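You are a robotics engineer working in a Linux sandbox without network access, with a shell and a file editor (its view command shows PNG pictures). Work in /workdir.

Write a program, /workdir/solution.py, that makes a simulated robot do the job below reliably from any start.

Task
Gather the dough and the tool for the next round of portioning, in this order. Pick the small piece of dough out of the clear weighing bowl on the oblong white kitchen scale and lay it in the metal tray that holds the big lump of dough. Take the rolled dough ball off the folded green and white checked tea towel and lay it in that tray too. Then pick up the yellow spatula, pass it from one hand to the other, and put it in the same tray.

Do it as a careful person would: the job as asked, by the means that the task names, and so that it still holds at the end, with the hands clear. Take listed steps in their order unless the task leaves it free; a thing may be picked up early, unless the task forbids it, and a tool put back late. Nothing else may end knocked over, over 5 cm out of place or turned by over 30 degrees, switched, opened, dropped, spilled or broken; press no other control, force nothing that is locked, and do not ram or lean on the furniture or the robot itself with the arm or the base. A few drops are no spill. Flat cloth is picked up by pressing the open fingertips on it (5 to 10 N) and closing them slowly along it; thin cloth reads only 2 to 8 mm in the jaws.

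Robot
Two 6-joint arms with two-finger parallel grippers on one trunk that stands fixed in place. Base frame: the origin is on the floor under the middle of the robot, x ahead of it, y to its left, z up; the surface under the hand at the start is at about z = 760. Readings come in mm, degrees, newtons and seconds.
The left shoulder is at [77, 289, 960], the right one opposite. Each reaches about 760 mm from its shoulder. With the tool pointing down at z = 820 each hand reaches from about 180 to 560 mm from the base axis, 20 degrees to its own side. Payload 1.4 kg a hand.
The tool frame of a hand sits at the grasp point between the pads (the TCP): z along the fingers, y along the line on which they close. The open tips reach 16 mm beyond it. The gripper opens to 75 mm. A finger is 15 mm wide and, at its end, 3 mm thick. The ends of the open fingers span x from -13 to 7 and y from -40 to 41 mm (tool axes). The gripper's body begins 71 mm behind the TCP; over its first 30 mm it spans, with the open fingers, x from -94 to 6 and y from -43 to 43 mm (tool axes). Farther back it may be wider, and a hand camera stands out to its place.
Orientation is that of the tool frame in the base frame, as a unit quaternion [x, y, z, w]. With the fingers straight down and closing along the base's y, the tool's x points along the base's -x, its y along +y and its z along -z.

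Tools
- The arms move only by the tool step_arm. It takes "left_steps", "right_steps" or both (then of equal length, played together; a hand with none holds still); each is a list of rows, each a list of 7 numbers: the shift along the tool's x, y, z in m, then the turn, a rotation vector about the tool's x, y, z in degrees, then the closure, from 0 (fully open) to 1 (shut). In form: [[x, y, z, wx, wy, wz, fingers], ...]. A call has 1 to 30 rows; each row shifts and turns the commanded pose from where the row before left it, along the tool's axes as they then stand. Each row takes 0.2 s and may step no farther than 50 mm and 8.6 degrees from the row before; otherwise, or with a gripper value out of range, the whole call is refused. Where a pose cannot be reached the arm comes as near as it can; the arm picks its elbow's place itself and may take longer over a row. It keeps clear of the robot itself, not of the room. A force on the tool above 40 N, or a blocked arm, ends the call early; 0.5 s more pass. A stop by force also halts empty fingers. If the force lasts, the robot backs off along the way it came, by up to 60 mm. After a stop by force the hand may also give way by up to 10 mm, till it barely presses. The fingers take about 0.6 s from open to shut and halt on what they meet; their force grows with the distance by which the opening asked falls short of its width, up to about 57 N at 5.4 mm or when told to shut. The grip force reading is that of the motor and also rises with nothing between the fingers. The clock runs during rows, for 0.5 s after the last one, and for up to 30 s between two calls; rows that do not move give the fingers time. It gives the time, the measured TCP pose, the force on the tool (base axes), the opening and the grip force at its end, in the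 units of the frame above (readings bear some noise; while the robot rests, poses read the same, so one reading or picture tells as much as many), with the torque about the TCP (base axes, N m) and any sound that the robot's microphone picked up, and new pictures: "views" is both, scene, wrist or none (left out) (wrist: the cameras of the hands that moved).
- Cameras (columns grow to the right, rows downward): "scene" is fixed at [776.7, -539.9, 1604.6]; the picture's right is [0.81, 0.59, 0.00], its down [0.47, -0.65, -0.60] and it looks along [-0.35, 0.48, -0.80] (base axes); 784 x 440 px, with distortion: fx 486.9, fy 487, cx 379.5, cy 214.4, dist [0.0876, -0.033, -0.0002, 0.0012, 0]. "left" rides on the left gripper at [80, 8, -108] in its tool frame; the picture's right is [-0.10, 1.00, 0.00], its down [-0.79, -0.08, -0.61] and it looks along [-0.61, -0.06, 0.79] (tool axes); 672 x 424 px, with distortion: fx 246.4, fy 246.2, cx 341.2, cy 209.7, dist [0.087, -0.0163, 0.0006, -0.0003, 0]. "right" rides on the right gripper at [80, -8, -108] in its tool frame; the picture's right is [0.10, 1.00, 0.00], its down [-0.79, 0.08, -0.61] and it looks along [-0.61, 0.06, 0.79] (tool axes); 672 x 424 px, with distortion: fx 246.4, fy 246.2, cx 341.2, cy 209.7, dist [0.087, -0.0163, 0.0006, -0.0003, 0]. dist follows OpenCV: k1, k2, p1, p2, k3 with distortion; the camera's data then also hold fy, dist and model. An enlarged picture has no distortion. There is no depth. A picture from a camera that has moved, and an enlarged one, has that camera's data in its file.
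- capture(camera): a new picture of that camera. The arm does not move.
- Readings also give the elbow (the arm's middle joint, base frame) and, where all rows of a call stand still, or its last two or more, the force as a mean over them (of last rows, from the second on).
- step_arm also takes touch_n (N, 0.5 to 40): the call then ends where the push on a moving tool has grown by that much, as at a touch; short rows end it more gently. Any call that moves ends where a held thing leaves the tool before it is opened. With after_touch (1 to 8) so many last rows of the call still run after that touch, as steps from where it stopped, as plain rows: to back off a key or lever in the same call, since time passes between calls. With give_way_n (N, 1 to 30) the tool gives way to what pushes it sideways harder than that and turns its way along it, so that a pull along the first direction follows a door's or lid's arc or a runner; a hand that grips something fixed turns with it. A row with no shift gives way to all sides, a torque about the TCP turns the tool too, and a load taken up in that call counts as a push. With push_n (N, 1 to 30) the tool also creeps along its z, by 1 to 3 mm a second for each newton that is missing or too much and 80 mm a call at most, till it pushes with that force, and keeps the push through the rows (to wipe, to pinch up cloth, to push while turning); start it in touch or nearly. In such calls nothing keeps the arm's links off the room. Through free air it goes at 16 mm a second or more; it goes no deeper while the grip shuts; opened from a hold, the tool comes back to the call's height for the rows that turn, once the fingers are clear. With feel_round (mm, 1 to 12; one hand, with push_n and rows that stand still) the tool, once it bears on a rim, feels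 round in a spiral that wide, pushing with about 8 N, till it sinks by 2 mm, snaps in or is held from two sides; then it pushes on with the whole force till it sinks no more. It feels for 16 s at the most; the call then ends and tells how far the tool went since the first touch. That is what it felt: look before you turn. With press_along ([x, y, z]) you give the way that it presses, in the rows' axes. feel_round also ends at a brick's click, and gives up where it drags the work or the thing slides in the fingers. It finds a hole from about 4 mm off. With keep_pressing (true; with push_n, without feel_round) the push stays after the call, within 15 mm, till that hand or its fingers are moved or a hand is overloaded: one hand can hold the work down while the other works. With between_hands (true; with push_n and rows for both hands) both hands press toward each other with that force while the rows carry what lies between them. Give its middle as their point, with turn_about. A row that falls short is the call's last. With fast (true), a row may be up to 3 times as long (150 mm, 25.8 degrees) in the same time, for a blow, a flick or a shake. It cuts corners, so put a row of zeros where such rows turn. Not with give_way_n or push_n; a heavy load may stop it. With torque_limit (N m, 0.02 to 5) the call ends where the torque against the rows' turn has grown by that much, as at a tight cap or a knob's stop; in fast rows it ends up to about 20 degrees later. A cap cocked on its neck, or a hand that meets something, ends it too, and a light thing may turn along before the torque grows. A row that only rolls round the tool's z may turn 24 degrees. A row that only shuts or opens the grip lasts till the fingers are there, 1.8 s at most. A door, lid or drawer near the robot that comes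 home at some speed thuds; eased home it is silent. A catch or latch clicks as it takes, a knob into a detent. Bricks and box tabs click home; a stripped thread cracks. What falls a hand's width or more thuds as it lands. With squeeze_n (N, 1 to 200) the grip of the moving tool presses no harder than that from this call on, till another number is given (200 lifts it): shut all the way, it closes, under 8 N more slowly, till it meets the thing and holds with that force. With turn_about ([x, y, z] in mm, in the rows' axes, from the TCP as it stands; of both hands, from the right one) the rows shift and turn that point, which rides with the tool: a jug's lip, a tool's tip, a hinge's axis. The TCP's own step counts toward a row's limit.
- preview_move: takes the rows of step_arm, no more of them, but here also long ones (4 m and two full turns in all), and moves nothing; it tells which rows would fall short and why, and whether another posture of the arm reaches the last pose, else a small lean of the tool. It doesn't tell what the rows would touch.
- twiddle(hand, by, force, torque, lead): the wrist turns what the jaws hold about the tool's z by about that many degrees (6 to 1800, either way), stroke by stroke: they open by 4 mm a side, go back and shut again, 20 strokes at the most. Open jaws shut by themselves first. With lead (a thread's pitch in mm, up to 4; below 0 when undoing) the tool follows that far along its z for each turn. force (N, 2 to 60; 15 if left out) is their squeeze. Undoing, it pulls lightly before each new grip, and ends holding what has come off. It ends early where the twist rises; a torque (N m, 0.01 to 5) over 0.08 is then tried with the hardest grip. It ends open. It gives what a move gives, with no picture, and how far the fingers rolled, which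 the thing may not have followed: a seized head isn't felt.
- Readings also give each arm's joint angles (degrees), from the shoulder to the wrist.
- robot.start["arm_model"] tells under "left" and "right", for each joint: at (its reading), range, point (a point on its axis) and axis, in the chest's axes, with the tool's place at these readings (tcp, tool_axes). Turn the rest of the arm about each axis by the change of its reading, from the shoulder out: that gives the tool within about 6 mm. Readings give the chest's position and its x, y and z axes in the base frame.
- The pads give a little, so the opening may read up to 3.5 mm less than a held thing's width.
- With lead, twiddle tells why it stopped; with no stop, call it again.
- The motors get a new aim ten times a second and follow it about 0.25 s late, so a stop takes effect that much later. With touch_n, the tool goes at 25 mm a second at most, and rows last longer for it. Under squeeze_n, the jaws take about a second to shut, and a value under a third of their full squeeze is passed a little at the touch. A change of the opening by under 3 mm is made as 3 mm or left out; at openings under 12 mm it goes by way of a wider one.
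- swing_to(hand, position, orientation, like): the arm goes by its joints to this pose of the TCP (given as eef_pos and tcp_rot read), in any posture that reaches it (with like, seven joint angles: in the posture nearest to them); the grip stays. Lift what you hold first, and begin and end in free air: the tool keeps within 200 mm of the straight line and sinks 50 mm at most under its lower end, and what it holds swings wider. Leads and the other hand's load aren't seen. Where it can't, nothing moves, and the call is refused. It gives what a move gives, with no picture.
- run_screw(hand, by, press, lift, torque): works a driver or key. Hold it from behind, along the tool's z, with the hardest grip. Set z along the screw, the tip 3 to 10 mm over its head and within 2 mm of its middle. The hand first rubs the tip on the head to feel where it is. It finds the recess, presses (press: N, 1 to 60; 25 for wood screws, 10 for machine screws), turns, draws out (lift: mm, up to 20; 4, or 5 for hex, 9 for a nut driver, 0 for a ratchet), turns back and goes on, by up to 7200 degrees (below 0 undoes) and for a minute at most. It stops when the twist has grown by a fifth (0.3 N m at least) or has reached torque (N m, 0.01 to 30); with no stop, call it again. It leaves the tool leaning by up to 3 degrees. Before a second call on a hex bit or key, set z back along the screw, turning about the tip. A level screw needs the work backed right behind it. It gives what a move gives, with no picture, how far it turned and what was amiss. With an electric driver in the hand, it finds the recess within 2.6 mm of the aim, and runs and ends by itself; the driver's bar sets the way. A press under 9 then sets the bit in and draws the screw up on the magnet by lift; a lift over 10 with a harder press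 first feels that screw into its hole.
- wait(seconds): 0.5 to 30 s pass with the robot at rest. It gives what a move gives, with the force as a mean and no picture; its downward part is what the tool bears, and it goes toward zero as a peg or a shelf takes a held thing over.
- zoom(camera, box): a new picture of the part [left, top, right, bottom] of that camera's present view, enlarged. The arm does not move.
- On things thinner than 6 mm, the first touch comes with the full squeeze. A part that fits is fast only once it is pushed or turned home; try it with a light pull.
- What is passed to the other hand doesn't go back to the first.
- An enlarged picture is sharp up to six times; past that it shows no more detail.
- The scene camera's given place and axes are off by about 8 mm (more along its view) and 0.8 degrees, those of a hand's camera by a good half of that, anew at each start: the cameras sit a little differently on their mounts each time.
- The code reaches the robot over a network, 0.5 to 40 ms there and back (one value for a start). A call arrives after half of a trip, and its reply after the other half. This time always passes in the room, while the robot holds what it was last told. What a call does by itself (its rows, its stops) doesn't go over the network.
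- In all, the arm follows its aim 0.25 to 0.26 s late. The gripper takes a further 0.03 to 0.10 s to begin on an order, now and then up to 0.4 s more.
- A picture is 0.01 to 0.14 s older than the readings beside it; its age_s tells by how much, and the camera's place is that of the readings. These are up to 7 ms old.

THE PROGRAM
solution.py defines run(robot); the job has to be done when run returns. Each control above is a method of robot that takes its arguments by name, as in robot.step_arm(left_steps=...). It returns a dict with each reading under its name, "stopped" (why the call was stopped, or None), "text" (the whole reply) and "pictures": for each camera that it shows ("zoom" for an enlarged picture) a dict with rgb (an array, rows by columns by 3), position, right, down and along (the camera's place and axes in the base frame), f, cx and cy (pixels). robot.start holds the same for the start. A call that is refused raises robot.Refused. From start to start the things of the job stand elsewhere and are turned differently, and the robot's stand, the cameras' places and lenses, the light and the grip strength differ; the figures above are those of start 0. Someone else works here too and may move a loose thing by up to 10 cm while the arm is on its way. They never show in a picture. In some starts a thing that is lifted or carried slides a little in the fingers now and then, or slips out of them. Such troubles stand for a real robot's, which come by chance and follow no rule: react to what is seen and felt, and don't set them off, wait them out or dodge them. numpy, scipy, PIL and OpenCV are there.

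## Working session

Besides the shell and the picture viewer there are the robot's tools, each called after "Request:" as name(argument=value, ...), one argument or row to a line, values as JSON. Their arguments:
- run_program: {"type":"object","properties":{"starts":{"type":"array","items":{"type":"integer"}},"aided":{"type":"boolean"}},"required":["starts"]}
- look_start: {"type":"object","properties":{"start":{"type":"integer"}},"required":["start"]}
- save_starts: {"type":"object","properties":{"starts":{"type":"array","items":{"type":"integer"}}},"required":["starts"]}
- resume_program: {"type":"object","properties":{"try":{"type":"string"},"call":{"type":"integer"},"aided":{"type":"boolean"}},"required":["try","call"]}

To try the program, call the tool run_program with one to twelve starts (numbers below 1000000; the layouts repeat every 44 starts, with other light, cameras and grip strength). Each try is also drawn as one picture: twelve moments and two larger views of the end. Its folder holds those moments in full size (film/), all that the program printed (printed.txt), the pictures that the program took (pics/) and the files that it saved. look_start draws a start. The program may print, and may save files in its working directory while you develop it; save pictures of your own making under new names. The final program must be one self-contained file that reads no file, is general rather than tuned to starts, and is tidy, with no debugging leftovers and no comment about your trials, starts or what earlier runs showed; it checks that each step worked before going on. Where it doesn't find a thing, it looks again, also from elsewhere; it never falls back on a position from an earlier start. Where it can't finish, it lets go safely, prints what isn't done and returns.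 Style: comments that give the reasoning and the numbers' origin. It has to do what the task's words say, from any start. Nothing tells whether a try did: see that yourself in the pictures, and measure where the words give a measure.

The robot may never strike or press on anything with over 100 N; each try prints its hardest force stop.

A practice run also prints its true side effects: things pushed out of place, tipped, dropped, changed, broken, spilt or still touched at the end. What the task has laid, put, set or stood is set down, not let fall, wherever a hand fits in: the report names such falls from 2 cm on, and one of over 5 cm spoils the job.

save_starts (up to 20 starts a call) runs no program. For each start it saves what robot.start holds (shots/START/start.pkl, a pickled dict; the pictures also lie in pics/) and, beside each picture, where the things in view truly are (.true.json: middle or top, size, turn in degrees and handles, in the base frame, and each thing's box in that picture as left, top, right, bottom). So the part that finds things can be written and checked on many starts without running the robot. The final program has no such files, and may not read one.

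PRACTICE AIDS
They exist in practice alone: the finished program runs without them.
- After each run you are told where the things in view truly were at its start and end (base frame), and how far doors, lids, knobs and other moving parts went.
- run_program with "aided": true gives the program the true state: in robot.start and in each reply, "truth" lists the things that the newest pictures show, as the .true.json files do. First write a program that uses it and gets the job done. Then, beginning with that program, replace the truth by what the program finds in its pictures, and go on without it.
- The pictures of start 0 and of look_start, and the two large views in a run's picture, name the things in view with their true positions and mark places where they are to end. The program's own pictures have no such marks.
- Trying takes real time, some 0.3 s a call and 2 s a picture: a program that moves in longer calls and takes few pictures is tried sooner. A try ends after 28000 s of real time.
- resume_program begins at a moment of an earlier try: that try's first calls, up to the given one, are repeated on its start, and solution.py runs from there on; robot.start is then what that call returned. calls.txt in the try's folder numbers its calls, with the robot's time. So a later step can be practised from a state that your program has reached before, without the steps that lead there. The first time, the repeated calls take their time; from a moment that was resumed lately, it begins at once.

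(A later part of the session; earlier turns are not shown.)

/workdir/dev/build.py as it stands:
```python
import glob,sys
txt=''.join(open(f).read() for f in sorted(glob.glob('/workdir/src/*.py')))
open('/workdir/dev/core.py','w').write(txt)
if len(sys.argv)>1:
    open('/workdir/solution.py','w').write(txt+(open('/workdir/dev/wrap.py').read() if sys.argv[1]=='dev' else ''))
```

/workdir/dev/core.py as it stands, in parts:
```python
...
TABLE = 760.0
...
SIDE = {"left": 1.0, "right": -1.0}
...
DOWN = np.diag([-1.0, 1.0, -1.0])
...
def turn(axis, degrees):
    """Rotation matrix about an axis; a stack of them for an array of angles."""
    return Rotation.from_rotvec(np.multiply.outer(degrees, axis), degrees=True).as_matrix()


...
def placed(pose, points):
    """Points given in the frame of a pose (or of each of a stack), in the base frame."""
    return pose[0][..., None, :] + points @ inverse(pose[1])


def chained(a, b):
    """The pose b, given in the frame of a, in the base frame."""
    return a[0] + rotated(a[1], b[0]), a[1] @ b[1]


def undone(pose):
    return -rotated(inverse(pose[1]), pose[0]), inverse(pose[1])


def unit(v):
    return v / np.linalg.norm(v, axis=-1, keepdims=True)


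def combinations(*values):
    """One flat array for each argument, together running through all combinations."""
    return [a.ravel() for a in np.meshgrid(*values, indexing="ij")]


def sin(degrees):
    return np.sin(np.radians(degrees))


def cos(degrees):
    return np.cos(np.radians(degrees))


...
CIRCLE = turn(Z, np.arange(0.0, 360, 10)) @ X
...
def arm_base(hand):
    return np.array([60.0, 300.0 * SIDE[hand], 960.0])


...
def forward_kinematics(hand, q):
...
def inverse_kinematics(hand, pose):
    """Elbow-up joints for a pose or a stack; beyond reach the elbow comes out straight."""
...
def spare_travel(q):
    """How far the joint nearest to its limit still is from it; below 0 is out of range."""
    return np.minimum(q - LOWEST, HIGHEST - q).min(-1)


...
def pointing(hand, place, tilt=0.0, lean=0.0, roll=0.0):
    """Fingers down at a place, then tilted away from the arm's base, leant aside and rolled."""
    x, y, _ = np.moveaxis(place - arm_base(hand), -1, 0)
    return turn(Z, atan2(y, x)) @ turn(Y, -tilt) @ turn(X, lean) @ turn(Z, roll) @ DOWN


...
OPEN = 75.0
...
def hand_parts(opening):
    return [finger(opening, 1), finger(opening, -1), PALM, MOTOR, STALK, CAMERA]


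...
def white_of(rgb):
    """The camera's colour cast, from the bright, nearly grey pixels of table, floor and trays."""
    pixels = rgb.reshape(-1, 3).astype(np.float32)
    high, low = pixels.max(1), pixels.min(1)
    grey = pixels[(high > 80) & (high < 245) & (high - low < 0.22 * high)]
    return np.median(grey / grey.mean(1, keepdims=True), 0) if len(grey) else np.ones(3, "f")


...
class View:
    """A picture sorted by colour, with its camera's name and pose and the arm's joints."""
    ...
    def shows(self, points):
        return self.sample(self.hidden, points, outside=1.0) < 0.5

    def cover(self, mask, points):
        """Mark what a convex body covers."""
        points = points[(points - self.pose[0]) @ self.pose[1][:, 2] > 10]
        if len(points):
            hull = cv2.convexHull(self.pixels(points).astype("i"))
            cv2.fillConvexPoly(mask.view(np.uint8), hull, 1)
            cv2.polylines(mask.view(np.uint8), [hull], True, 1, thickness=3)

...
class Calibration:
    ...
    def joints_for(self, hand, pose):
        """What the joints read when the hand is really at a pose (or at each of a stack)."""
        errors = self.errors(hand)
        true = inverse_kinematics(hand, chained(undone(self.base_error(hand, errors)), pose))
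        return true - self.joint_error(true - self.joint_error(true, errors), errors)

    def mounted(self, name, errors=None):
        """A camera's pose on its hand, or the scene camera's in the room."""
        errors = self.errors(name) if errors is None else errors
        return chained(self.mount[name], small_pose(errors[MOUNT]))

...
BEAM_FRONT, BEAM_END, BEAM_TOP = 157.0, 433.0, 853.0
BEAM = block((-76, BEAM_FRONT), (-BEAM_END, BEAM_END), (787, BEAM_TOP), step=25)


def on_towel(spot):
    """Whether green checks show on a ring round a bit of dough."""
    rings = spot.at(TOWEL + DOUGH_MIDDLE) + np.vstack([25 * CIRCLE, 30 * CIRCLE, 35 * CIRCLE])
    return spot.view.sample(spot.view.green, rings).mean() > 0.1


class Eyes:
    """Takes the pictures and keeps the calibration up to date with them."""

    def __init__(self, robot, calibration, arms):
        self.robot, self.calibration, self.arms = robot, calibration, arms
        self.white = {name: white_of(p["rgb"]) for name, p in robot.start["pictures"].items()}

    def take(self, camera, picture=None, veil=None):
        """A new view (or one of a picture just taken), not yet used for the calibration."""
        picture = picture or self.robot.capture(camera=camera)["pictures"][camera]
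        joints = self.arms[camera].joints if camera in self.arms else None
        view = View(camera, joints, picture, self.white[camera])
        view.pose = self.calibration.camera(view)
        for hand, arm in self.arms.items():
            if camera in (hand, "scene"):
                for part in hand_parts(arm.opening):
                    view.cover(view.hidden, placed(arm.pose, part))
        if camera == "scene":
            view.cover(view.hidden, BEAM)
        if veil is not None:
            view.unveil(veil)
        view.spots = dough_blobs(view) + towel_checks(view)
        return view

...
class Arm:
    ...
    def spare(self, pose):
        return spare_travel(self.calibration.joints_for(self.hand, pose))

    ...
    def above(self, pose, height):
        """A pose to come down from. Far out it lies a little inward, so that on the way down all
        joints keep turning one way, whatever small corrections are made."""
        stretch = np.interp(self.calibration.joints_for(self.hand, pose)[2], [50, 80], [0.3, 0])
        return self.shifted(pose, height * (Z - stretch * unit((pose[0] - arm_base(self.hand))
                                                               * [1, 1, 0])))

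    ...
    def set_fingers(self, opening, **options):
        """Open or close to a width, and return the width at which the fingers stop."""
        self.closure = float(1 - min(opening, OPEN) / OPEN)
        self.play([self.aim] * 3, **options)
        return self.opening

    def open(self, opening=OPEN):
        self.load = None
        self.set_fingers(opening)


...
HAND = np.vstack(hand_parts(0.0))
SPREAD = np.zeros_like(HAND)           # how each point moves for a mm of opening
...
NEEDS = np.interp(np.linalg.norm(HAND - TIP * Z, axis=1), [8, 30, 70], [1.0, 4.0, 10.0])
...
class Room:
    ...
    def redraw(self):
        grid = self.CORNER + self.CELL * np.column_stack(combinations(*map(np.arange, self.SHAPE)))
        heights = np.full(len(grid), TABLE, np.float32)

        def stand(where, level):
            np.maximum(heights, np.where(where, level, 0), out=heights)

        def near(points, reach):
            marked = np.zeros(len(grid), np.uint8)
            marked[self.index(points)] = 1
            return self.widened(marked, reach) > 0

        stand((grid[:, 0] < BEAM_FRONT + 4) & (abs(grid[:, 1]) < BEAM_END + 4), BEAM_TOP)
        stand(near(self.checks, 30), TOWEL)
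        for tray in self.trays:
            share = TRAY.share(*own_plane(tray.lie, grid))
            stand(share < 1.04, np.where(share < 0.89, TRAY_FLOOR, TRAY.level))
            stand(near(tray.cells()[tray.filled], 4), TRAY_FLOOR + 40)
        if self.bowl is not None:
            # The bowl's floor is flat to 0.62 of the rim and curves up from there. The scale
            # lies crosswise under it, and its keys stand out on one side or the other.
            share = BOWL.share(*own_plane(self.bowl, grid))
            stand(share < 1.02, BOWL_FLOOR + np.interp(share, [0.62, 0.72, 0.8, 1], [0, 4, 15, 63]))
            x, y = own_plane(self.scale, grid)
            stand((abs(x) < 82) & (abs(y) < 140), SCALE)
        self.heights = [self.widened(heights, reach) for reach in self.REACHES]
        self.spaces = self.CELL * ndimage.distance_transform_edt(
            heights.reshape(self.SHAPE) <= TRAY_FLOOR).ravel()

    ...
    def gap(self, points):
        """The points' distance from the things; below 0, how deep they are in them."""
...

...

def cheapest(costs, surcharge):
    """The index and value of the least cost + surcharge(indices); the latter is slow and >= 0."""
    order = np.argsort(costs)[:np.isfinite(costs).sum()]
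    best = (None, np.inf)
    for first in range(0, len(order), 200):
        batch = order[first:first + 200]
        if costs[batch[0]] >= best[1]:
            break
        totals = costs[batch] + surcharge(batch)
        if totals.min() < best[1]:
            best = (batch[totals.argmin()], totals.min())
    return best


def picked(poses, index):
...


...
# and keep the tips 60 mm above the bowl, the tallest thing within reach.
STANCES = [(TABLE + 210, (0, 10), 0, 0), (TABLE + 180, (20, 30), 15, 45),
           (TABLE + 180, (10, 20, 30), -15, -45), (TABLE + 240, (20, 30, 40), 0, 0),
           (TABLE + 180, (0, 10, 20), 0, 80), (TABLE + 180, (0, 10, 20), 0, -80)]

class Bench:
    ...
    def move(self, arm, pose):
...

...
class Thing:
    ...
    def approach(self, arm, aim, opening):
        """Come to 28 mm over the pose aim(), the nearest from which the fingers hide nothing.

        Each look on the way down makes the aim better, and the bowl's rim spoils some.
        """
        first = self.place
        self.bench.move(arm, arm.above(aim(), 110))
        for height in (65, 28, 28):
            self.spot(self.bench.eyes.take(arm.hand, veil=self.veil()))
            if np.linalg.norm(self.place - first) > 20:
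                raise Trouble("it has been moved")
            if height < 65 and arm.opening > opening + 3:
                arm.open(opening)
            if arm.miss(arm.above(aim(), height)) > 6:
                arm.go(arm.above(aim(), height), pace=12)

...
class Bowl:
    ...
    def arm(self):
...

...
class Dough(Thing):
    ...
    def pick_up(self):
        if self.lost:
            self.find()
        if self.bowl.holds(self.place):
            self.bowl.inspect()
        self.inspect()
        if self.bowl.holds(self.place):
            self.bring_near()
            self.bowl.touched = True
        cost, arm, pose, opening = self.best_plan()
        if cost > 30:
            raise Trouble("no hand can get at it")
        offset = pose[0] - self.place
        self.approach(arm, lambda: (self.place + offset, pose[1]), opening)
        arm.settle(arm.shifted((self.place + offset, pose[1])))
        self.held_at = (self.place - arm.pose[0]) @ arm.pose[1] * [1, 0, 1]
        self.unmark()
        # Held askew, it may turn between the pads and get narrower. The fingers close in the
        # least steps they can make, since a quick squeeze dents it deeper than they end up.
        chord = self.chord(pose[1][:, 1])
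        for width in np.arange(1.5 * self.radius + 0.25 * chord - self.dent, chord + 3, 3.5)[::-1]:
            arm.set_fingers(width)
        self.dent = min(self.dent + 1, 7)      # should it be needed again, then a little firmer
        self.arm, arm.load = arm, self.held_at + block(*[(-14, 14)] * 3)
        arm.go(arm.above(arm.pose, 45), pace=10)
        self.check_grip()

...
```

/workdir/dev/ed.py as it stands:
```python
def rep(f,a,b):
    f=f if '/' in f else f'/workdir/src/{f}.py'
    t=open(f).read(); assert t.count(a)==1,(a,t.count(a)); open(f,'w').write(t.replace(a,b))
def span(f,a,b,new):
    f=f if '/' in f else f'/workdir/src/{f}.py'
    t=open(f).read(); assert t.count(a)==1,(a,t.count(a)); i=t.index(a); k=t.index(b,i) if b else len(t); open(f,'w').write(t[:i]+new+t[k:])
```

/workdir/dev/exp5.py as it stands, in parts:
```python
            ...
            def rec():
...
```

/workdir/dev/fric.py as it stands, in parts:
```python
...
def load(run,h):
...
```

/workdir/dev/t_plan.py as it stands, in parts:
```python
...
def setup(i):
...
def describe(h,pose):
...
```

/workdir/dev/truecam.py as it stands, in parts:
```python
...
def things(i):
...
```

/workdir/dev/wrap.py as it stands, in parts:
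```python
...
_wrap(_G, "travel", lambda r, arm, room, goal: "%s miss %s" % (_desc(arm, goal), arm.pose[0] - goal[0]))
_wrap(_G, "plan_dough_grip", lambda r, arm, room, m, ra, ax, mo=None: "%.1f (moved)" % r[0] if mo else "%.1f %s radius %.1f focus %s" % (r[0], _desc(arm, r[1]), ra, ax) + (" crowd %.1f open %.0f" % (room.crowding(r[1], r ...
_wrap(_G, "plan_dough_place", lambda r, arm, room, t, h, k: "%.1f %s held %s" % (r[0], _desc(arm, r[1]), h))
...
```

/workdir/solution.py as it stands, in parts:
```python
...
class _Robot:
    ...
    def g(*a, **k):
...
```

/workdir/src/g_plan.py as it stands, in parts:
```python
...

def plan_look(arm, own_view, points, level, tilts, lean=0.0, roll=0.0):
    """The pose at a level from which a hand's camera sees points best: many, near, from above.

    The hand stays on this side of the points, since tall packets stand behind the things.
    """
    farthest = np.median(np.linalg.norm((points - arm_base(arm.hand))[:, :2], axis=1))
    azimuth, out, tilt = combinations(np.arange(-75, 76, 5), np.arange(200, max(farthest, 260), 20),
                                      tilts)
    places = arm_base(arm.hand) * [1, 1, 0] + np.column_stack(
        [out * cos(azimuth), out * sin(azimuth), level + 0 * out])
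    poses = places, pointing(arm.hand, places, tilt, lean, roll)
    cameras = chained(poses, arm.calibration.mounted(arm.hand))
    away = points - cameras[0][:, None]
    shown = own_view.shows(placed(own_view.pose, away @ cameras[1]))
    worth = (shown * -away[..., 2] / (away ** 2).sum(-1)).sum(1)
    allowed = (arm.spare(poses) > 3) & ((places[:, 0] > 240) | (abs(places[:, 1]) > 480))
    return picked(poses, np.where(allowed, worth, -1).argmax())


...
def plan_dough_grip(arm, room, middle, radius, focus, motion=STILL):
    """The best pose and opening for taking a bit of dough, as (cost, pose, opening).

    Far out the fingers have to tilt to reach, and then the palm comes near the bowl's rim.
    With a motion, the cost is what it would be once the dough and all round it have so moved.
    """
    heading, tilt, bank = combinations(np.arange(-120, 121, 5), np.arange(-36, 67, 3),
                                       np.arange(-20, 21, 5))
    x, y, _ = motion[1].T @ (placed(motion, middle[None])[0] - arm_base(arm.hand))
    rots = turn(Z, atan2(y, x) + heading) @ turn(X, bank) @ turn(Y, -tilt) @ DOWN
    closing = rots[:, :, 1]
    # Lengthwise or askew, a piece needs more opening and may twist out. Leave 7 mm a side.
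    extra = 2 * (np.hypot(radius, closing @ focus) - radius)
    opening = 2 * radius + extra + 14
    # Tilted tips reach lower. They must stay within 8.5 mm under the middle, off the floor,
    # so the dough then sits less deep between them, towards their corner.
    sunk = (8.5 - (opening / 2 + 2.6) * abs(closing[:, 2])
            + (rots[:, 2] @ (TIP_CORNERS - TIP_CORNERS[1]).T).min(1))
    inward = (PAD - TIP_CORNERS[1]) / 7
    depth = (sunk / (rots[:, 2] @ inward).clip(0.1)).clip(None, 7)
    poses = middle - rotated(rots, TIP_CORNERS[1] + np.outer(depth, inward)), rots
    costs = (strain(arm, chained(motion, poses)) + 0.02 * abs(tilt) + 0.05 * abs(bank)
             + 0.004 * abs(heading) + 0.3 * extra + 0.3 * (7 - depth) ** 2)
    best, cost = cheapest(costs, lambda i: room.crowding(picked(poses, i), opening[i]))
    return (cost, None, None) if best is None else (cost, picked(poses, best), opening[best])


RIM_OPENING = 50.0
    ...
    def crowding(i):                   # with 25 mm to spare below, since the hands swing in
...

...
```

```bash
cd /workdir; cat runs/021_start13/printed.txt; grep -n "withdraw\|reach\|plan_pass" runs/021_start13/log.txt | grep -v "fit " | cut -c1-330; cat dev/t_plan.py | head -40
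```

```text
the spatula: the left arm can't reach [206. -12. 839.]
the spatula: the left arm can't reach [205. -12. 839.]
47:[16] plan_pass left give [-1.   0.  12.5] take [33.5 -0.  -8.6] meet [ 400. -120.  930.] (1.8s)
195:[73] plan_pass left give [-1.   0.  12.5] take [40.5 -0.  -8.6] meet [500. 120. 930.] (1.3s)
202:[76]    step l 11 rows -> [206.6 -13.4 845.8] F [ 0.8 -0.7  2.7] w 74.9 gf 0.2  left hand out of reach, approached as far as the arm can: row 8 (row 8: the arm would meet the robot's body; short by 4.0 mm and 0.0 degrees)
203:[77]    step l 5 rows -> [206.6 -13.3 845.7] F [ 0.5 -0.2  1.4] w 74.9 gf 0.0  left hand out of reach, approached as far as the arm can: row 1 (row 1: the arm would meet the robot's body; short by 7.0 mm and 1.0 degrees)
204:[78]    step l 5 rows -> [206.6 -13.3 845.7] F [-0.6 -0.1  1.1] w 74.9 gf 0.1  left hand out of reach, approached as far as the arm can: row 1 (row 1: the arm would meet the robot's body; short by 7.0 mm and 1.0 degrees)
214:[83] withdraw  (0.1s)
218:[84] plan_pass left give [-1.   0.  12.5] take [40.5 -0.  -8.6] meet [500. 120. 930.] (1.3s)
225:[87]    step l 11 rows -> [206.2 -11.7 847.8] F [-0.1  2.4  1.4] w 74.9 gf 0.0  left hand out of reach, approached as far as the arm can: row 7 (row 7: the arm would meet the robot's body; short by 6.0 mm and 0.0 degrees)
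226:[88]    step l 5 rows -> [206.1 -11.6 847.9] F [0.3 0.6 1.1] w 74.9 gf 0.0  left hand out of reach, approached as far as the arm can: row 1 (row 1: the arm would meet the robot's body; short by 7.0 mm and 1.0 degrees)
227:[89]    step l 5 rows -> [206.1 -11.6 847.9] F [0.5 1.1 1.1] w 74.9 gf 0.1  left hand out of reach, approached as far as the arm can: row 1 (row 1: the arm would meet the robot's body; short by 7.0 mm and 1.0 degrees)
237:[94] withdraw  (0.1s)
241:[95] plan_pass left give [-1.   0.  12.5] take [40.5 -0.  -8.6] meet [500. 120. 930.] (1.3s)
248:[98]    step l 11 rows -> [206.4 -12.4 845.7] F [-0.5 -0.9  2.1] w 74.9 gf 0.0  left hand out of reach, approached as far as the arm can: row 8 (row 8: the arm would meet the robot's body; short by 5.0 mm and 0.0 degrees)
249:[99]    step l 5 rows -> [206.3 -12.3 845.6] F [-0.5  0.   1.5] w 74.9 gf 0.1  left hand out of reach, approached as far as the arm can: row 1 (row 1: the arm would meet the robot's body; short by 7.0 mm and 1.0 degrees)
250:[100]    step l 5 rows -> [206.3 -12.3 845.6] F [0.3 0.4 1.7] w 74.9 gf 0.1  left hand out of reach, approached as far as the arm can: row 1 (row 1: the arm would meet the robot's body; short by 7.0 mm and 1.0 degrees)
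276:[112] plan_pass left give [ 3.8 -0.3 14.1] take [42.5 -0.  -8.6] meet [500.  60. 930.] (0.4s)
348:[146] withdraw  (0.0s)
352:[147] withdraw  (0.0s)
import sys; sys.path.insert(0,'/workdir/dev')
from core import *
import pickle,types,time
from truecam import things,truecam,world
np.set_printoptions(precision=0,suppress=True,linewidth=190)
def setup(i):
    s=pickle.load(open(f'/workdir/shots/{i}/start.pkl','rb')); T=things(i); R,t0,a=world(i); cal=Calibration(s); rob=types.SimpleNamespace(start=s)
    for h in SIDE: cal.state[cal.PARTS[h]][GIVE]=-USUAL_GIVE
    arms={h:Arm(rob,cal,h) for h in SIDE}; p=truecam(i); v=View('scene',None,p,white_of(p['rgb']))
    room=Room(); w=lambda x,y,yaw: np.r_[(R@[x,y,0]+t0)[:2],yaw+a]
    room.trays=[Tray(w(608,-81,4),[v]),Tray(w(566,226,3),[v])]; room.bowl=room.scale=w(622,-379,36)
    room.checks=np.array([R@[355+x,-205+y,0]+t0 for x in range(-55,56,22) for y in range(-55,56,22)]); room.redraw()
    return s,T,R,t0,a,arms,room
def describe(h,pose):
    q=inverse_kinematics(h,pose); return np.r_[90-steepness(pose[1][:,2]),steepness(pose[1][:,1]),q[4:]]
if __name__=='__main__':
  for i in (list(map(int,sys.argv[1:])) or range(40)):
    s,T,R,t0,a,arms,room=setup(i); t=time.time(); o=[]
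    for n,ax in (('dough piece',R@[cos(36),sin(36),0]*12),('dough ball',np.zeros(3))):
        c=np.array(T[n]['centre']); P=[(*plan_dough_grip(arms[h],room,c,ax),h) for h in SIDE]; cost,pose,op,h=min(P,key=lambda p:p[0])
        held=(c-pose[0])@pose[1]; pc,pp=plan_dough_place(arms[h],room,room.trays[0],held,None)
        o+=[h[0],round(np.linalg.norm((c-arm_base(h))[:2])),'c%.1f'%cost,'crowd %.1f'%room.crowding(pose,op),describe(h,pose),'z%.0f'%held[2],'place %.1f'%pc,'|']
    print(i,*o,round(time.time()-t,1),flush=True)
```

```bash
cd /workdir; python dev/build.py; cp dev/core.py solution.py; cat >> solution.py <<'E'

def run(robot):
    import pickle
    s=robot.start; out=[]
    def cur(h): return np.array(s[h+'_eef_pos']),Rotation.from_quat(s[h+'_tcp_rot']).as_matrix()
    def rows(h,poses,c):
        R=[];a=cur(h)
        for b in poses:
            d=chained(undone(a),b); R.append([*map(float,d[0]/1000),*map(float,Rotation.from_matrix(d[1]).as_rotvec(degrees=True)),c]); a=b
        return R
    h='left'
    for c,tilt,roll,z in [(0,0,0,800),(0,0,90,800),(0.5,0,-90,800),(0.5,0,0,860)]:
        rot=turn(Z,roll-30)@turn(Y,-tilt)@DOWN
        p=np.array([330.,60,z])
        r=robot.preview_move(left_steps=rows(h,[(p,rot),(p-[250,0,0],rot)],c))
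        print(r['text'][:700],list(r))
E
```

```text
(no output)
```

Request:
run_program(
  starts=[13],
  aided=true,
)

```text
start 13: the program ran to its end; ended at 0 s after 4 calls; force stops 0; side effects: none; picture: runs/026_start13/film.png
truly, at the start (base frame, mm): dough piece middle [643.0, -386.0, 812.0]; work tray top [608.0, -131.0, 763.0], turned -86.0 degrees; dough ball middle [380.0, -280.0, 786.0]; spatula middle [206.0, -6.0, 763.0], turned -50.0 degrees; work tray middle [608.0, -131.0, 774.0], turned -86.0 degrees; folded tea towel middle [355.0, -255.0, 768.0], turned -90.0 degrees; dough ball middle [514.0, 97.0, 773.0]; scale zero button middle [532.0, -379.0, 787.0], slid to -0.0 (shut 0.0, open 2.0); dough ball middle [562.0, 94.0, 774.0]; dough ball middle [574.0, 47.0, 774.0]; scale power button middle [603.0, -327.0, 787.0], slid to -0.0 (shut 0.0, open 2.0); dough ball middle [561.0, 145.0, 772.0]; dough ball middle [561.0, 189.0, 774.0]; tray of dough balls middle [566.0, 175.0, 774.0], turned -87.0 degrees; dough piece middle [617.0, -147.0, 773.0]; dough ball middle [604.0, 98.0, 772.0]
truly, at the end (base frame, mm): dough piece middle [643.0, -386.0, 812.0]; work tray top [608.0, -131.0, 763.0], turned -86.0 degrees; dough ball middle [380.0, -280.0, 786.0]; spatula middle [206.0, -6.0, 763.0], turned -50.0 degrees; work tray middle [608.0, -131.0, 774.0], turned -86.0 degrees; folded tea towel middle [355.0, -255.0, 768.0], turned -90.0 degrees; dough ball middle [514.0, 97.0, 773.0]; scale zero button middle [532.0, -379.0, 787.0], slid to -0.0 (shut 0.0, open 2.0); dough ball middle [562.0, 94.0, 774.0]; dough ball middle [574.0, 47.0, 774.0]; scale power button middle [603.0, -327.0, 787.0], slid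 to -0.0 (shut 0.0, open 2.0); dough ball middle [561.0, 145.0, 772.0]; dough ball middle [561.0, 189.0, 774.0]; tray of dough balls middle [566.0, 175.0, 774.0], turned -87.0 degrees; dough piece middle [617.0, -147.0, 773.0]; dough ball middle [604.0, 98.0, 772.0]
truly, parts that move: scale zero button slides from 0 (shut) to 2 (open) mm: -0 at the start, -0 to -0 on the way, -0 at the end; scale power button slides from 0 (shut) to 2 (open) mm: -0 at the start, -0 to -0 on the way, -0 at the end
left hand would fall short: row 2 (row 2: the arm would meet the robot's body; short by 122.0 mm and 0.0 degrees; no clear posture reaches the last pose from here) ['stopped', 'text', 'left hand would fall short', 'truth', 'pictures']
left hand would fall short: row 2 (row 2: the arm would meet the robot's body; short by 141.0 mm and 0.0 degrees; no clear posture reaches the last pose from here) ['stopped', 'text', 'left hand would fall short', 'truth', 'pictures']
left hand would fall short: row 2 (row 2: the arm would meet the robot's body; short by 184.0 mm and 0.0 degrees; no clear posture reaches the last pose from here) ['stopped', 'text', 'left hand would fall short', 'truth', 'pictures']
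left hand would fall short: row 2 (row 2: the arm would meet the robot's body; short by 111.0 mm and 0.0 degrees; no clear posture reaches the last pose from here) ['stopped', 'text', 'left hand would fall short', 'truth', 'pictures']
```

```bash
cd /workdir; cp dev/core.py solution.py; cat >> solution.py <<'E'

def run(robot):
    import pickle,re
    s=robot.start; out=[]; g=np.random.default_rng(0)
    def cur(h): return np.array(s[h+'_eef_pos']),Rotation.from_quat(s[h+'_tcp_rot']).as_matrix()
    def rows(h,poses,c):
        R=[];a=cur(h)
        for b in poses:
            d=chained(undone(a),b); R.append([*map(float,d[0]/1000),*map(float,Rotation.from_matrix(d[1]).as_rotvec(degrees=True)),c]); a=b
        return R
    while len(out)<500:
        h=['left','right'][g.integers(2)]; c=float(g.choice([0,0.5,0.8])); z=g.uniform(775,900)
        if g.random()<0.7: p=np.array([330.,SIDE[h]*g.choice([g.uniform(-20,120),g.uniform(430,560)]),z]); d=np.array([-250.,0,0])
        else: p=np.array([g.uniform(100,230),SIDE[h]*620,z]); d=np.array([0,-220.*SIDE[h],0])
        rot=pointing(h,p+d/2,g.uniform(-25,25),g.uniform(-15,15),g.uniform(-100,100))
        if spare_travel(inverse_kinematics(h,(p,rot)))<3: continue
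        try: r=robot.preview_move(**{h+'_steps':rows(h,[(p*[1,1,0]+[0,0,980],rot),(p,rot),(p+d,rot)],c)})
        except robot.Refused as e: print(e); continue
        out.append((h,c,p,rot,d,r['text']))
    pickle.dump((out,s),open('prev.pkl','wb'))
E
```

```text
(no output)
```

Request:
run_program(
  starts=[13],
  aided=true,
)

```text
start 13: the program ran to its end; ended at 2 s after 500 calls; force stops 0; side effects: none; picture: runs/027_start13/film.png
truly, at the start (base frame, mm): dough piece middle [643.0, -386.0, 812.0]; work tray top [608.0, -131.0, 763.0], turned -86.0 degrees; dough ball middle [380.0, -280.0, 786.0]; spatula middle [206.0, -6.0, 763.0], turned -50.0 degrees; work tray middle [608.0, -131.0, 774.0], turned -86.0 degrees; folded tea towel middle [355.0, -255.0, 768.0], turned -90.0 degrees; dough ball middle [514.0, 97.0, 773.0]; scale zero button middle [532.0, -379.0, 787.0], slid to -0.0 (shut 0.0, open 2.0); dough ball middle [562.0, 94.0, 774.0]; dough ball middle [574.0, 47.0, 774.0]; scale power button middle [603.0, -327.0, 787.0], slid to -0.0 (shut 0.0, open 2.0); dough ball middle [561.0, 145.0, 772.0]; dough ball middle [561.0, 189.0, 774.0]; tray of dough balls middle [566.0, 175.0, 774.0], turned -87.0 degrees; dough piece middle [617.0, -147.0, 773.0]; dough ball middle [604.0, 98.0, 772.0]
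truly, at the end (base frame, mm): dough piece middle [643.0, -386.0, 812.0]; work tray top [608.0, -131.0, 763.0], turned -86.0 degrees; dough ball middle [380.0, -280.0, 786.0]; spatula middle [206.0, -6.0, 763.0], turned -50.0 degrees; work tray middle [608.0, -131.0, 774.0], turned -86.0 degrees; folded tea towel middle [355.0, -255.0, 768.0], turned -90.0 degrees; dough ball middle [514.0, 97.0, 773.0]; scale zero button middle [532.0, -379.0, 787.0], slid to -0.0 (shut 0.0, open 2.0); dough ball middle [562.0, 94.0, 774.0]; dough ball middle [574.0, 47.0, 774.0]; scale power button middle [603.0, -327.0, 787.0], slid to -0.0 (shut 0.0, open 2.0); dough ball middle [561.0, 145.0, 772.0]; dough ball middle [561.0, 189.0, 774.0]; tray of dough balls middle [566.0, 175.0, 774.0], turned -87.0 degrees; dough piece middle [617.0, -147.0, 773.0]; dough ball middle [604.0, 98.0, 772.0]
truly, parts that move: scale zero button slides from 0 (shut) to 2 (open) mm: -0 at the start, -0 to -0 on the way, -0 at the end; scale power button slides from 0 (shut) to 2 (open) mm: -0 at the start, -0 to -0 on the way, -0 at the end
```

```bash
cd /workdir; cat > dev/t_guard.py <<'E'
import sys; sys.path.insert(0,'/workdir/dev')
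from core import *
import pickle,re,collections
np.set_printoptions(precision=1,suppress=True,linewidth=190)
out,s=pickle.load(open('/workdir/runs/027_start13/prev.pkl','rb'))
C=collections.Counter(); D=[]
for h,c,p,rot,d,t in out:
    m=re.findall(r'row (\d): ([^;]*); short by ([\d.]+) mm and ([\d.]+) deg',t)
    C[tuple((a,b[:40]) for a,b,_,_ in m)]+=1
    if len(m)==1 and m[0][0]=='3' and 'body' in m[0][1] and float(m[0][3])<1:
        D.append((h,c,p+d-unit(d)*float(m[0][2]),rot,d))
def boxd(P):
    lo,hi=np.array([-76,-433,787]),np.array([157,433,853])
    return np.linalg.norm(np.maximum(np.maximum(lo-P,P-hi),0),axis=-1)
if __name__=='__main__':
  for k,v in C.most_common(8): print(v,k)
  R=[]
  for h,c,p,rot,d in D:
    parts=hand_parts(75*(1-c)); ds=[boxd(placed((p,rot),q)).min() for q in parts]
    R.append((d[0]!=0,c,p[2],np.argmin(ds),min(ds)))
  R=np.array(R)
  for f in (1,0):
    for c in (0,0.5,0.8):
        m=(R[:,0]==f)&(R[:,1]==c); print('front' if f else 'end',c,m.sum(),np.percentile(R[m,4],[0,10,25,50,75,90,100]),np.bincount(R[m,3].astype(int),minlength=6))
    for z in range(775,900,25):
        m=(R[:,0]==f)&(R[:,2]>z)&(R[:,2]<z+25)
        if m.any(): print('   z',z,m.sum(),np.percentile(R[m,4],[0,10,25,50,75,90,100]))
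E
python dev/t_guard.py
```

```text
210 (('3', "the arm would meet the robot's body"),)
141 (('1', 'joint 4 at its end (1 is at the shoulder'),)
103 ()
42 (('1', 'the arm would meet the other arm'),)
2 (('2', 'the arm would meet the other arm'),)
1 (('3', 'joint 6 at its end (1 is at the shoulder'),)
1 (('3', 'the arm would meet the other arm'),)
front 0 42 [ 3.7  6.   7.1  8.   8.6  9.4 11.4] [11 26  1  0  0  4]
front 0.5 44 [ 0.   6.9 11.3 16.4 21.8 24.8 26.7] [12 23  8  0  0  1]
front 0.8 36 [ 0.   8.9 14.1 23.2 27.3 34.  36.9] [11 12 11  0  0  2]
   z 775 35 [ 0.   5.5  6.6 10.5 17.5 22.9 27.2]
   z 800 23 [ 0.2  7.1  7.9 10.9 16.6 25.6 26.6]
   z 825 32 [ 0.   7.3  8.  16.2 24.3 29.1 36.6]
   z 850 20 [ 7.3  7.9  8.6 10.6 25.6 35.5 36.9]
   z 875 12 [ 4.3  5.8  9.4 12.1 15.9 22.2 24.2]
end 0 22 [ 0.   0.9  1.6  3.   4.7 19.3 31.9] [11  8  1  0  0  2]
end 0.5 34 [ 0.   4.9 11.1 16.1 21.5 22.7 42.3] [17 14  3  0  0  0]
end 0.8 32 [ 0.   0.2 12.5 19.7 25.4 30.7 34.3] [12  9 10  0  0  1]
   z 775 22 [ 0.   0.   1.7 12.9 16.  19.7 22.8]
   z 800 14 [ 0.   1.1  2.3  6.2 17.4 21.7 26.7]
   z 825 24 [ 0.7  4.1 13.5 20.4 22.2 26.3 31.7]
   z 850 20 [ 0.   1.7  5.5 14.7 24.8 30.8 42.3]
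   z 875 8 [ 7.4  8.5 13.4 19.5 32.5 34.4 34.6]
```

```bash
cd /workdir; cat > dev/t_guard2.py <<'E'
from t_guard import *
P=[(placed((p,rot),np.vstack(hand_parts(75))),d[0]!=0,p,rot,h) for h,c,p,rot,d in D]
L=np.concatenate([[i]*len(q) for i,q in enumerate(hand_parts(75))])
for f in (1,0):
    R=np.array([(boxd(x[0]).min(),L[boxd(x[0]).argmin()],*x[0][boxd(x[0]).argmin()],*x[2]) for x in P if x[1]==f])
    print(np.percentile(R[:,0],[0,5,10,25,50,75,90,95,100]))
    for k in range(6):
        m=R[:,1]==k
        if m.any(): print(k,m.sum(),np.percentile(R[m,0],[0,10,50,90,100]))
    print(R[np.argsort(R[:,0])[[0,1,2,3,4,-5,-4,-3,-2,-1]]])
E
cd dev; python t_guard2.py; python - <<'E'
import pickle,numpy as np
from core import *
np.set_printoptions(precision=1,suppress=True,linewidth=190)
from t_guard import boxd
for run,n,h in (('021_start13',77,'left'),):
    r=pickle.load(open(f'/workdir/runs/{run}/rec.pkl','rb'))[n][2]
    pose=np.array(r[h+'_eef_pos']),Rotation.from_quat(r[h+'_tcp_rot']).as_matrix()
    print(pose,[boxd(placed(pose,q)).min() for q in hand_parts(75)])
E
grep -n "body" ../runs/021_start34/log.txt | head -3 | cut -c1-250;  grep -n "plan_dough_grip.*right" ../runs/021_start34/log.txt | tail -5 | cut -c1-250; ls ../runs/021_start34/pics | head -3
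```

```text
[ 2.1  4.8  6.1  7.2  8.1  8.7  9.7 11.9 23.9]
0 39 [ 2.1  5.8  8.1  9.  21.2]
1 72 [ 3.7  6.6  8.1  9.6 23.9]
2 4 [ 5.1  5.6  8.5 16.4 19. ]
5 7 [ 6.1  6.4  6.6 13.4 18.5]
[[   2.1    0.   113.3 -435.1  850.9   94.  -471.6  865. ]
 [   3.7    1.   160.1 -435.1  840.4  233.  -438.3  781.1]
 [   4.     1.    91.2 -436.8  785.9  130.  -435.6  795. ]
 [   4.3    1.   141.1 -433.7  857.2  171.  -437.3  888.8]
 [   4.5    0.   160.1 -436.3  832.4  135.  -533.5  797.4]
 [  18.5    5.    93.5 -383.1  871.5  124.  -494.6  794.7]
 [  19.     2.   163.  -439.9  869.7  185.  -453.4  810.8]
 [  21.     1.    40.4 -453.7  856.2   88.  -466.3  831.3]
 [  21.2    0.    74.9  408.3  874.2  105.   434.1  884.7]
 [  23.9    1.   156.2 -456.4  857.9  193.  -435.9  843.6]]
[ 0.   0.6  0.8  1.7  3.3  5.2 16.2 22.2 44.2]
0 42 [ 0.   1.2  3.2 16.1 44.2]
1 38 [ 0.2  0.8  3.3 16.  25.4]
2 5 [ 0.1  0.4  2.2 13.1 16.2]
5 3 [ 0.   0.8  4.  13.6 16. ]
[[   0.     0.    52.1  433.   841.7  102.   480.   797.5]
 [   0.     5.    60.4  432.4  853.   102.8  568.   788.8]
 [   0.1    2.   147.1 -433.1  849.7  217.4 -455.   784.8]
 [   0.2    1.   138.9 -433.2  848.7  166.5 -497.   790.9]
 [   0.5    1.   157.5  433.   852.6  170.9  490.   809.6]
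 [  23.6    0.   174.4 -448.9  853.9  145.9 -466.   875.8]
 [  25.1    1.   168.7  453.3  861.8  142.6  480.   882.5]
 [  25.4    1.   148.9  457.8  858.5  101.9  480.   828.6]
 [  31.9    0.   180.4 -400.   874.8  162.6 -431.   895.4]
 [  44.2    0.   181.7  465.1  870.7  210.1  440.   864.9]]
(array([206.6, -13.3, 845.7]), array([[-0.6,  0.8,  0. ],
       [ 0.8,  0.6, -0. ],
       [-0. ,  0. , -1. ]])) [np.float64(75.54344724416063), np.float64(10.191431409739602), np.float64(57.24324230292709), np.float64(87.58871170144393), np.float64(105.2883990552209), np.float64(94.73223080117384)]
255:[89]    step r 11 rows -> [ 174.1 -432.2  879.9] F [-0.2 -0.7  2.3] w 74.9 gf 0.0  right hand out of reach, approached as far as the arm can: row 5 (row 5: the arm would meet the robot's body; short by 5.0 mm and 0.0 degrees)
256:[90]    step r 8 rows -> [ 173.6 -432.1  880.1] F [ 0.8 -0.9  2.4] w 74.9 gf 0.2  right hand out of reach, approached as far as the arm can: row 2 (row 2: the arm would meet the robot's body; short by 4.0 mm and 0.0 degrees)
257:[91]    step r 8 rows -> [ 173.6 -432.1  880. ] F [ 0.1 -0.1  1.8] w 74.9 gf 0.0  right hand out of reach, approached as far as the arm can: row 1 (row 1: the arm would meet the robot's body; short by 4.0 mm and 1.0 degrees)
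310:[110] plan_dough_grip 1.3 right [ 190.5 -426.9  793.3] tilt 33 q [-10.  21. 150.  27. -28.  55.] radius 10.1 focus [-4.3 -9.5  0. ] crowd 0.0 open 35 (0.2s)
332:[116] plan_dough_grip 1.2 right [ 190.8 -427.2  793.3] tilt 33 q [-10.  20. 150.  26. -28.  55.] radius 9.7 focus [-5.1 -9.5  0. ] crowd 0.0 open 34 (0.2s)
352:[125] plan_dough_grip 1.2 right [ 190.8 -427.2  793.3] tilt 33 q [-10.  20. 150.  26. -28.  55.] radius 9.7 focus [-5.1 -9.5  0. ] crowd 0.0 open 34 (0.2s)
385:[136] plan_dough_grip 1.2 right [ 187.4 -425.3  793.3] tilt 33 q [-10.  20. 150.  26. -28.  55.] radius 9.7 focus [-5.1 -9.5  0. ] crowd 0.0 open 34 (0.2s)
407:[142] plan_dough_grip 1.2 right [ 191.  -427.7  793.7] tilt 27 q [-15.  16. 150.  27. -23.  57.] radius 10.0 focus [-4.9 -9.3  0. ] crowd 0.0 open 35 (0.2s)
000_left.json
000_left.png
000_right.json
```

```bash
cd /workdir; grep -n "crowding" src/*.py dev/wrap.py | cut -c1-150; python - <<'E'
import sys; sys.path.insert(0,'dev')
from truecam import things
for i in range(40):
    T=things(i); b=T['dough ball']['centre']; s=T['spatula']
    print(i,b[:2] if b[0]<260 else '',s['centre'][:2],s.get('yaw'),end=' | ')
E
```

```text
src/f_move.py:248:    def crowding(self, poses, opening):
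src/g_plan.py:52:    best, cost = cheapest(costs, lambda i: room.crowding(picked(poses, i), opening[i]))
src/g_plan.py:106:    best, _ = cheapest(costs.min(0), lambda i: room.crowding(picked(poses[0], i), RIM_OPENING))
src/g_plan.py:128:    best, cost = cheapest(costs, lambda i: room.crowding(picked(poses, i), 38.0))
src/g_plan.py:167:    best, cost = cheapest(costs, lambda i: room.crowding(
src/g_plan.py:198:    best, cost = cheapest(costs, lambda i: room.crowding((poses[0][i] + 3 * Z, poses[1][i]), 20.0))
src/g_plan.py:235:    def crowding(i):                   # with 25 mm to spare below, since the hands swing in
src/g_plan.py:238:            room.crowding(chained(lower, grip), OPEN) for _, grip in stops)
src/g_plan.py:240:    best, cost = cheapest(costs, crowding)
dev/wrap.py:73:_wrap(_G, "plan_dough_grip", lambda r, arm, room, m, ra, ax, mo=None: "%.1f (moved)" % r[0] if mo else "%.1f %s radius %.1f focus %s" %
0  [259.0, 87.0] -172.0 | 1  [235.0, 0.0] -37.0 | 2  [306.0, 73.0] 101.0 | 3  [258.0, 62.0] -76.0 | 4  [326.0, 31.0] 159.0 | 5  [255.0, 189.0] -15.0 | 6  [235.0, 71.0] -180.0 | 7  [351.0, 207.0] 172.0 | 8  [272.0, -71.0] -1.0 | 9  [264.0, 7.0] 6.0 | 10  [331.0, 38.0] 165.0 | 11  [247.0, 40.0] 112.0 | 12  [216.0, 8.0] 108.0 | 13  [206.0, -6.0] -50.0 | 14  [236.0, 45.0] -44.0 | 15  [266.0, -39.0] -166.0 | 16 [142.0, -467.0] [231.0, -135.0] -88.0 | 17  [303.0, -41.0] -6.0 | 18  [319.0, 24.0] 104.0 | 19  [322.0, -40.0] 12.0 | 20  [252.0, 84.0] -137.0 | 21  [296.0, 48.0] 38.0 | 22  [336.0, -40.0] 112.0 | 23  [243.0, 1.0] -53.0 | 24  [273.0, 120.0] -68.0 | 25  [244.0, 180.0] -23.0 | 26  [232.0, 36.0] 45.0 | 27  [250.0, 83.0] -110.0 | 28  [280.0, 13.0] -144.0 | 29  [320.0, -7.0] -51.0 | 30  [263.0, 48.0] 33.0 | 31  [228.0, 46.0] 61.0 | 32  [247.0, 198.0] 50.0 | 33  [283.0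, 17.0] -22.0 | 34 [177.0, -431.0] [232.0, -179.0] -48.0 | 35  [331.0, -48.0] 169.0 | 36  [328.0, -28.0] 107.0 | 37  [257.0, -31.0] -150.0 | 38  [259.0, 72.0] 3.0 | 39 [177.0, -431.0] [310.0, -154.0] -45.0 | 
```

```bash
cd /workdir; cat > dev/p1.py <<'E'
from ed import *
rep('e_eyes','''step=25)

''','''step=25)


def off_beam(points):
    """How far points are from the beam or the space under it; below 0, how deep they are in."""
    beyond = np.stack([points[..., 0] - BEAM_FRONT, abs(points[..., 1]) - BEAM_END,
                       points[..., 2] - BEAM_TOP], -1)
    return np.linalg.norm(beyond.clip(0), axis=-1) + beyond.max(-1).clip(None, 0)


def behind_beam(cameras, points):
    """Whether the beam hides, or all but hides, each point from each of some places above."""
    away = cameras[:, None] - points
    return off_beam(points + away * (BEAM_TOP - points[:, 2:]) / away[..., 2:]) < 6

''')
rep('e_eyes','''        if camera == "scene":
            view.cover(view.hidden, BEAM)
''','''        view.cover(view.hidden, BEAM)
''')
span('f_move','    def crowding(self, poses, opening):','def cheapest','''    def crowding(self, arm, poses, opening):
        """By how much an arm's hand at each pose lacks the room that it needs.

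        The robot refuses to bring a hand within 8 mm of the beam, and goes by the readings.
        """
        points = HAND + np.multiply.outer(opening, SPREAD)
        lack = NEEDS - self.gap(placed(poses, points))
        if poses[0][..., 0].min() < BEAM_FRONT + 200:
            read = forward_kinematics(arm.hand, arm.calibration.joints_for(arm.hand, poses))
            lack = np.maximum(lack, 11 - off_beam(placed(read, points)))
        return lack.max(-1).clip(0)


''')
rep('f_move','stand((grid[:, 0] < BEAM_FRONT + 4) & (abs(grid[:, 1]) < BEAM_END + 4), BEAM_TOP)','stand(off_beam(np.pad(grid, ((0, 0), (0, 1)))) < 4, BEAM_TOP)')
t=open('/workdir/src/g_plan.py').read()
t=t.replace('room.crowding(\n        (poses','room.crowding(\n        arm, (poses').replace('room.crowding(picked','room.crowding(arm, picked').replace('room.crowding((poses','room.crowding(arm, (poses').replace('room.crowding(chained(lower, grip), OPEN) for _, grip in stops','room.crowding(arm, chained(lower, grip), OPEN) for arm, grip in stops')
open('/workdir/src/g_plan.py','w').write(t)
span('g_plan','def plan_look(','PAD = ','''def plan_look(arm, own_view, points, level, tilts, lean=0.0, rolls=(0, -60, 60)):
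    """The pose at a level from which a hand's camera sees points best: many, near, from above.

    The hand stays on this side of the points, since tall packets stand behind the things.
    """
    farthest = np.median(np.linalg.norm((points - arm_base(arm.hand))[:, :2], axis=1))
    azimuth, out, tilt, roll = combinations(
        np.arange(-75, 76, 5), np.arange(200, max(farthest, 260), 20), tilts, rolls)
    places = arm_base(arm.hand) * [1, 1, 0] + np.column_stack(
        [out * cos(azimuth), out * sin(azimuth), level + 0 * out])
    poses = places, pointing(arm.hand, places, tilt, lean, roll)
    cameras = chained(poses, arm.calibration.mounted(arm.hand))
    away = points - cameras[0][:, None]
    shown = own_view.shows(placed(own_view.pose, away @ cameras[1]))
    shown &= ~behind_beam(cameras[0], points)
    # The errors of an unrolled hand are known best, so a roll has to gain a third.
    worth = (shown * -away[..., 2] / (away ** 2).sum(-1)).sum(1) / (1 + abs(roll) / 180)
    allowed = (arm.spare(poses) > 3) & ((places[:, 0] > 240) | (abs(places[:, 1]) > 480))
    return picked(poses, np.where(allowed, worth, -1).argmax())


''')
rep('g_plan','''             + 0.004 * abs(heading) + 0.3 * extra + 0.3 * (7 - depth) ** 2)
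''','''             + 0.004 * abs(heading) + 0.3 * extra + 0.3 * (7 - depth) ** 2)
    # The last look, from 28 mm higher, should show all of it.
    cameras = chained(poses, arm.calibration.mounted(arm.hand))[0] + 28 * Z
    costs += 5 * behind_beam(cameras, middle + radius * CIRCLE[::3]).any(1)
''')
rep('h_bench','''STANCES = [(TABLE + 210, (0, 10), 0, 0), (TABLE + 180, (20, 30), 15, 45),
           (TABLE + 180, (10, 20, 30), -15, -45), (TABLE + 240, (20, 30, 40), 0, 0),
           (TABLE + 180, (0, 10, 20), 0, 80), (TABLE + 180, (0, 10, 20), 0, -80)]''','''STANCES = [(TABLE + 210, (0, 10), 0, [0]), (TABLE + 180, (20, 30), 15, [45]),
           (TABLE + 180, (10, 20, 30), -15, [-45]), (TABLE + 240, (20, 30, 40), 0, [0]),
           (TABLE + 180, (0, 10, 20), 0, [80]), (TABLE + 180, (0, 10, 20), 0, [-80])]''')
rep('i_job','''        self.bench.move(arm, arm.above(aim(), 110))
''','''        self.bench.move(arm, arm.above(aim(), 110))
        arm.open(opening)
''')
rep('i_job','''            if height < 65 and arm.opening > opening + 3:
                arm.open(opening)
''','')
span('i_job','        # Held askew, it may turn','        self.dent = min(','''        # Held askew, it may turn between the pads and get narrower. The fingers close in steps,
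        # since a quick squeeze dents it deeper than they end up, and one of 3 mm may stall.
        chord = self.chord(pose[1][:, 1])
        for width in np.arange(1.5 * self.radius + 0.25 * chord - self.dent, chord + 4, 4.5)[::-1]:
            arm.set_fingers(width, squeeze_n=200)
''')
rep('/workdir/dev/wrap.py','room.crowding(r[1], r[2])','room.crowding(arm, r[1], r[2])')
E
cd dev; python p1.py; cd ..; python dev/build.py; cat > dev/t_beam.py <<'E'
from t_plan import *
for i in (16,34,39,0,5):
    s,T,R,t0,a,arms,room=setup(i); c=np.array(T['dough ball']['centre']); h='right' if c[1]<0 else 'left'; arm=arms[h]
    t=time.time(); cost,pose,op=plan_dough_grip(arm,room,c,13.7,np.zeros(3))
    print(i,c,'%.1f'%cost,inverse_kinematics(h,pose),describe(h,pose),'crowd %.1f'%room.crowding(arm,pose,op),'%.1fs'%(time.time()-t))
    p=s['pictures'][h]; v=View(h,None,p,white_of(p['rgb']))
    for part in hand_parts(75): v.cover(v.hidden,placed(arm.pose,part))
    for height in (250,290,200):
        pts=c+np.vstack([70*CIRCLE,30*CIRCLE,15*CIRCLE]); t=time.time()
        pose=plan_look(arm,v,pts,TABLE+height,range(0,51,10)); cam=chained(pose,arm.calibration.mounted(h))
        print('   ',pose[0],inverse_kinematics(h,pose),behind_beam(cam[0][None],pts)[0].reshape(3,-1).sum(1),v.shows(placed(v.pose,(pts-cam[0])@cam[1])).reshape(3,-1).sum(1),'%.1fs'%(time.time()-t))
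E
python dev/t_beam.py
```

```text
16 [ 142. -467.  786.] 0.2 [-60.  14. 137.  34.  -1.  11.] [ 6.  0. -1. 11.] crowd 0.0 0.1s
    [ 128. -488. 1010.] [-70. -15. 110.  75.  -0.  -0.] [11 11  0] [24 36 36] 0.1s
    [ 112. -493. 1050.] [-62. -26. 110.  77.  -4.  48.] [11  1  0] [36 36 36] 0.1s
    [ 142. -526.  960.] [-70.   3. 106.  71.  -0.   0.] [10  0  0] [24 36 36] 0.1s
34 [ 177. -431.  786.] 2.6 [-43.  10. 141.  37.   6.  50.] [10. 10.  6. 50.] crowd 0.0 0.6s
    [ 251. -410. 1010.] [-40. -15. 110.  74.   2. -50.] [10  0  0] [36 36 36] 0.1s
    [ 268. -420. 1050.] [-41. -18. 105.  73.   4. -50.] [10  0  0] [24 36 36] 0.1s
    [ 240. -426.  960.] [-35.  -2. 111.  71.  -0.  -0.] [10 10  0] [23 36 36] 0.1s
39 [ 177. -431.  786.] 2.6 [-43.  10. 141.  37.   6.  50.] [10. 10.  6. 50.] crowd 0.0 0.5s
    [ 251. -410. 1010.] [-40. -15. 110.  74.   2. -50.] [10  0  0] [36 36 36] 0.0s
    [ 268. -420. 1050.] [-41. -18. 105.  73.   4. -50.] [10  1  0] [24 36 36] 0.0s
    [ 240. -426.  960.] [-35.  -2. 111.  71.  -0.  -0.] [10 10  0] [23 36 36] 0.1s
0 [ 380. -230.  786.] 0.0 [ 12.  33. 106.  41.  -0.  -0.] [ 0.  0. -0. -0.] crowd 0.0 0.1s
    [ 350. -222. 1010.] [15.  7. 90. 74. -0.  0.] [0 0 0] [36 36 36] 0.1s
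    [ 319. -277. 1050.] [ 5. -9. 97. 72.  0.  0.] [0 0 0] [33 36 36] 0.1s
    [ 369. -217.  960.] [15. 20. 85. 75. -0.  0.] [0 0 0] [36 36 36] 0.1s
5 [502. 106. 786.] 0.1 [-24.  67.  43.  67.   0.  -0.] [ 3.  0.  0. -0.] crowd 0.0 0.1s
    [ 441.  123. 1010.] [-25.  25.  67.  68.   0.   0.] [0 0 0] [36 36 36] 0.3s
    [ 423.  131. 1050.] [-25.  23.  61.  77.   0.   0.] [0 0 0] [36 36 36] 0.3s
    [459. 114. 960.] [-25.  41.  52.  77.   0.   0.] [0 0 0] [36 36 36] 0.3s
```

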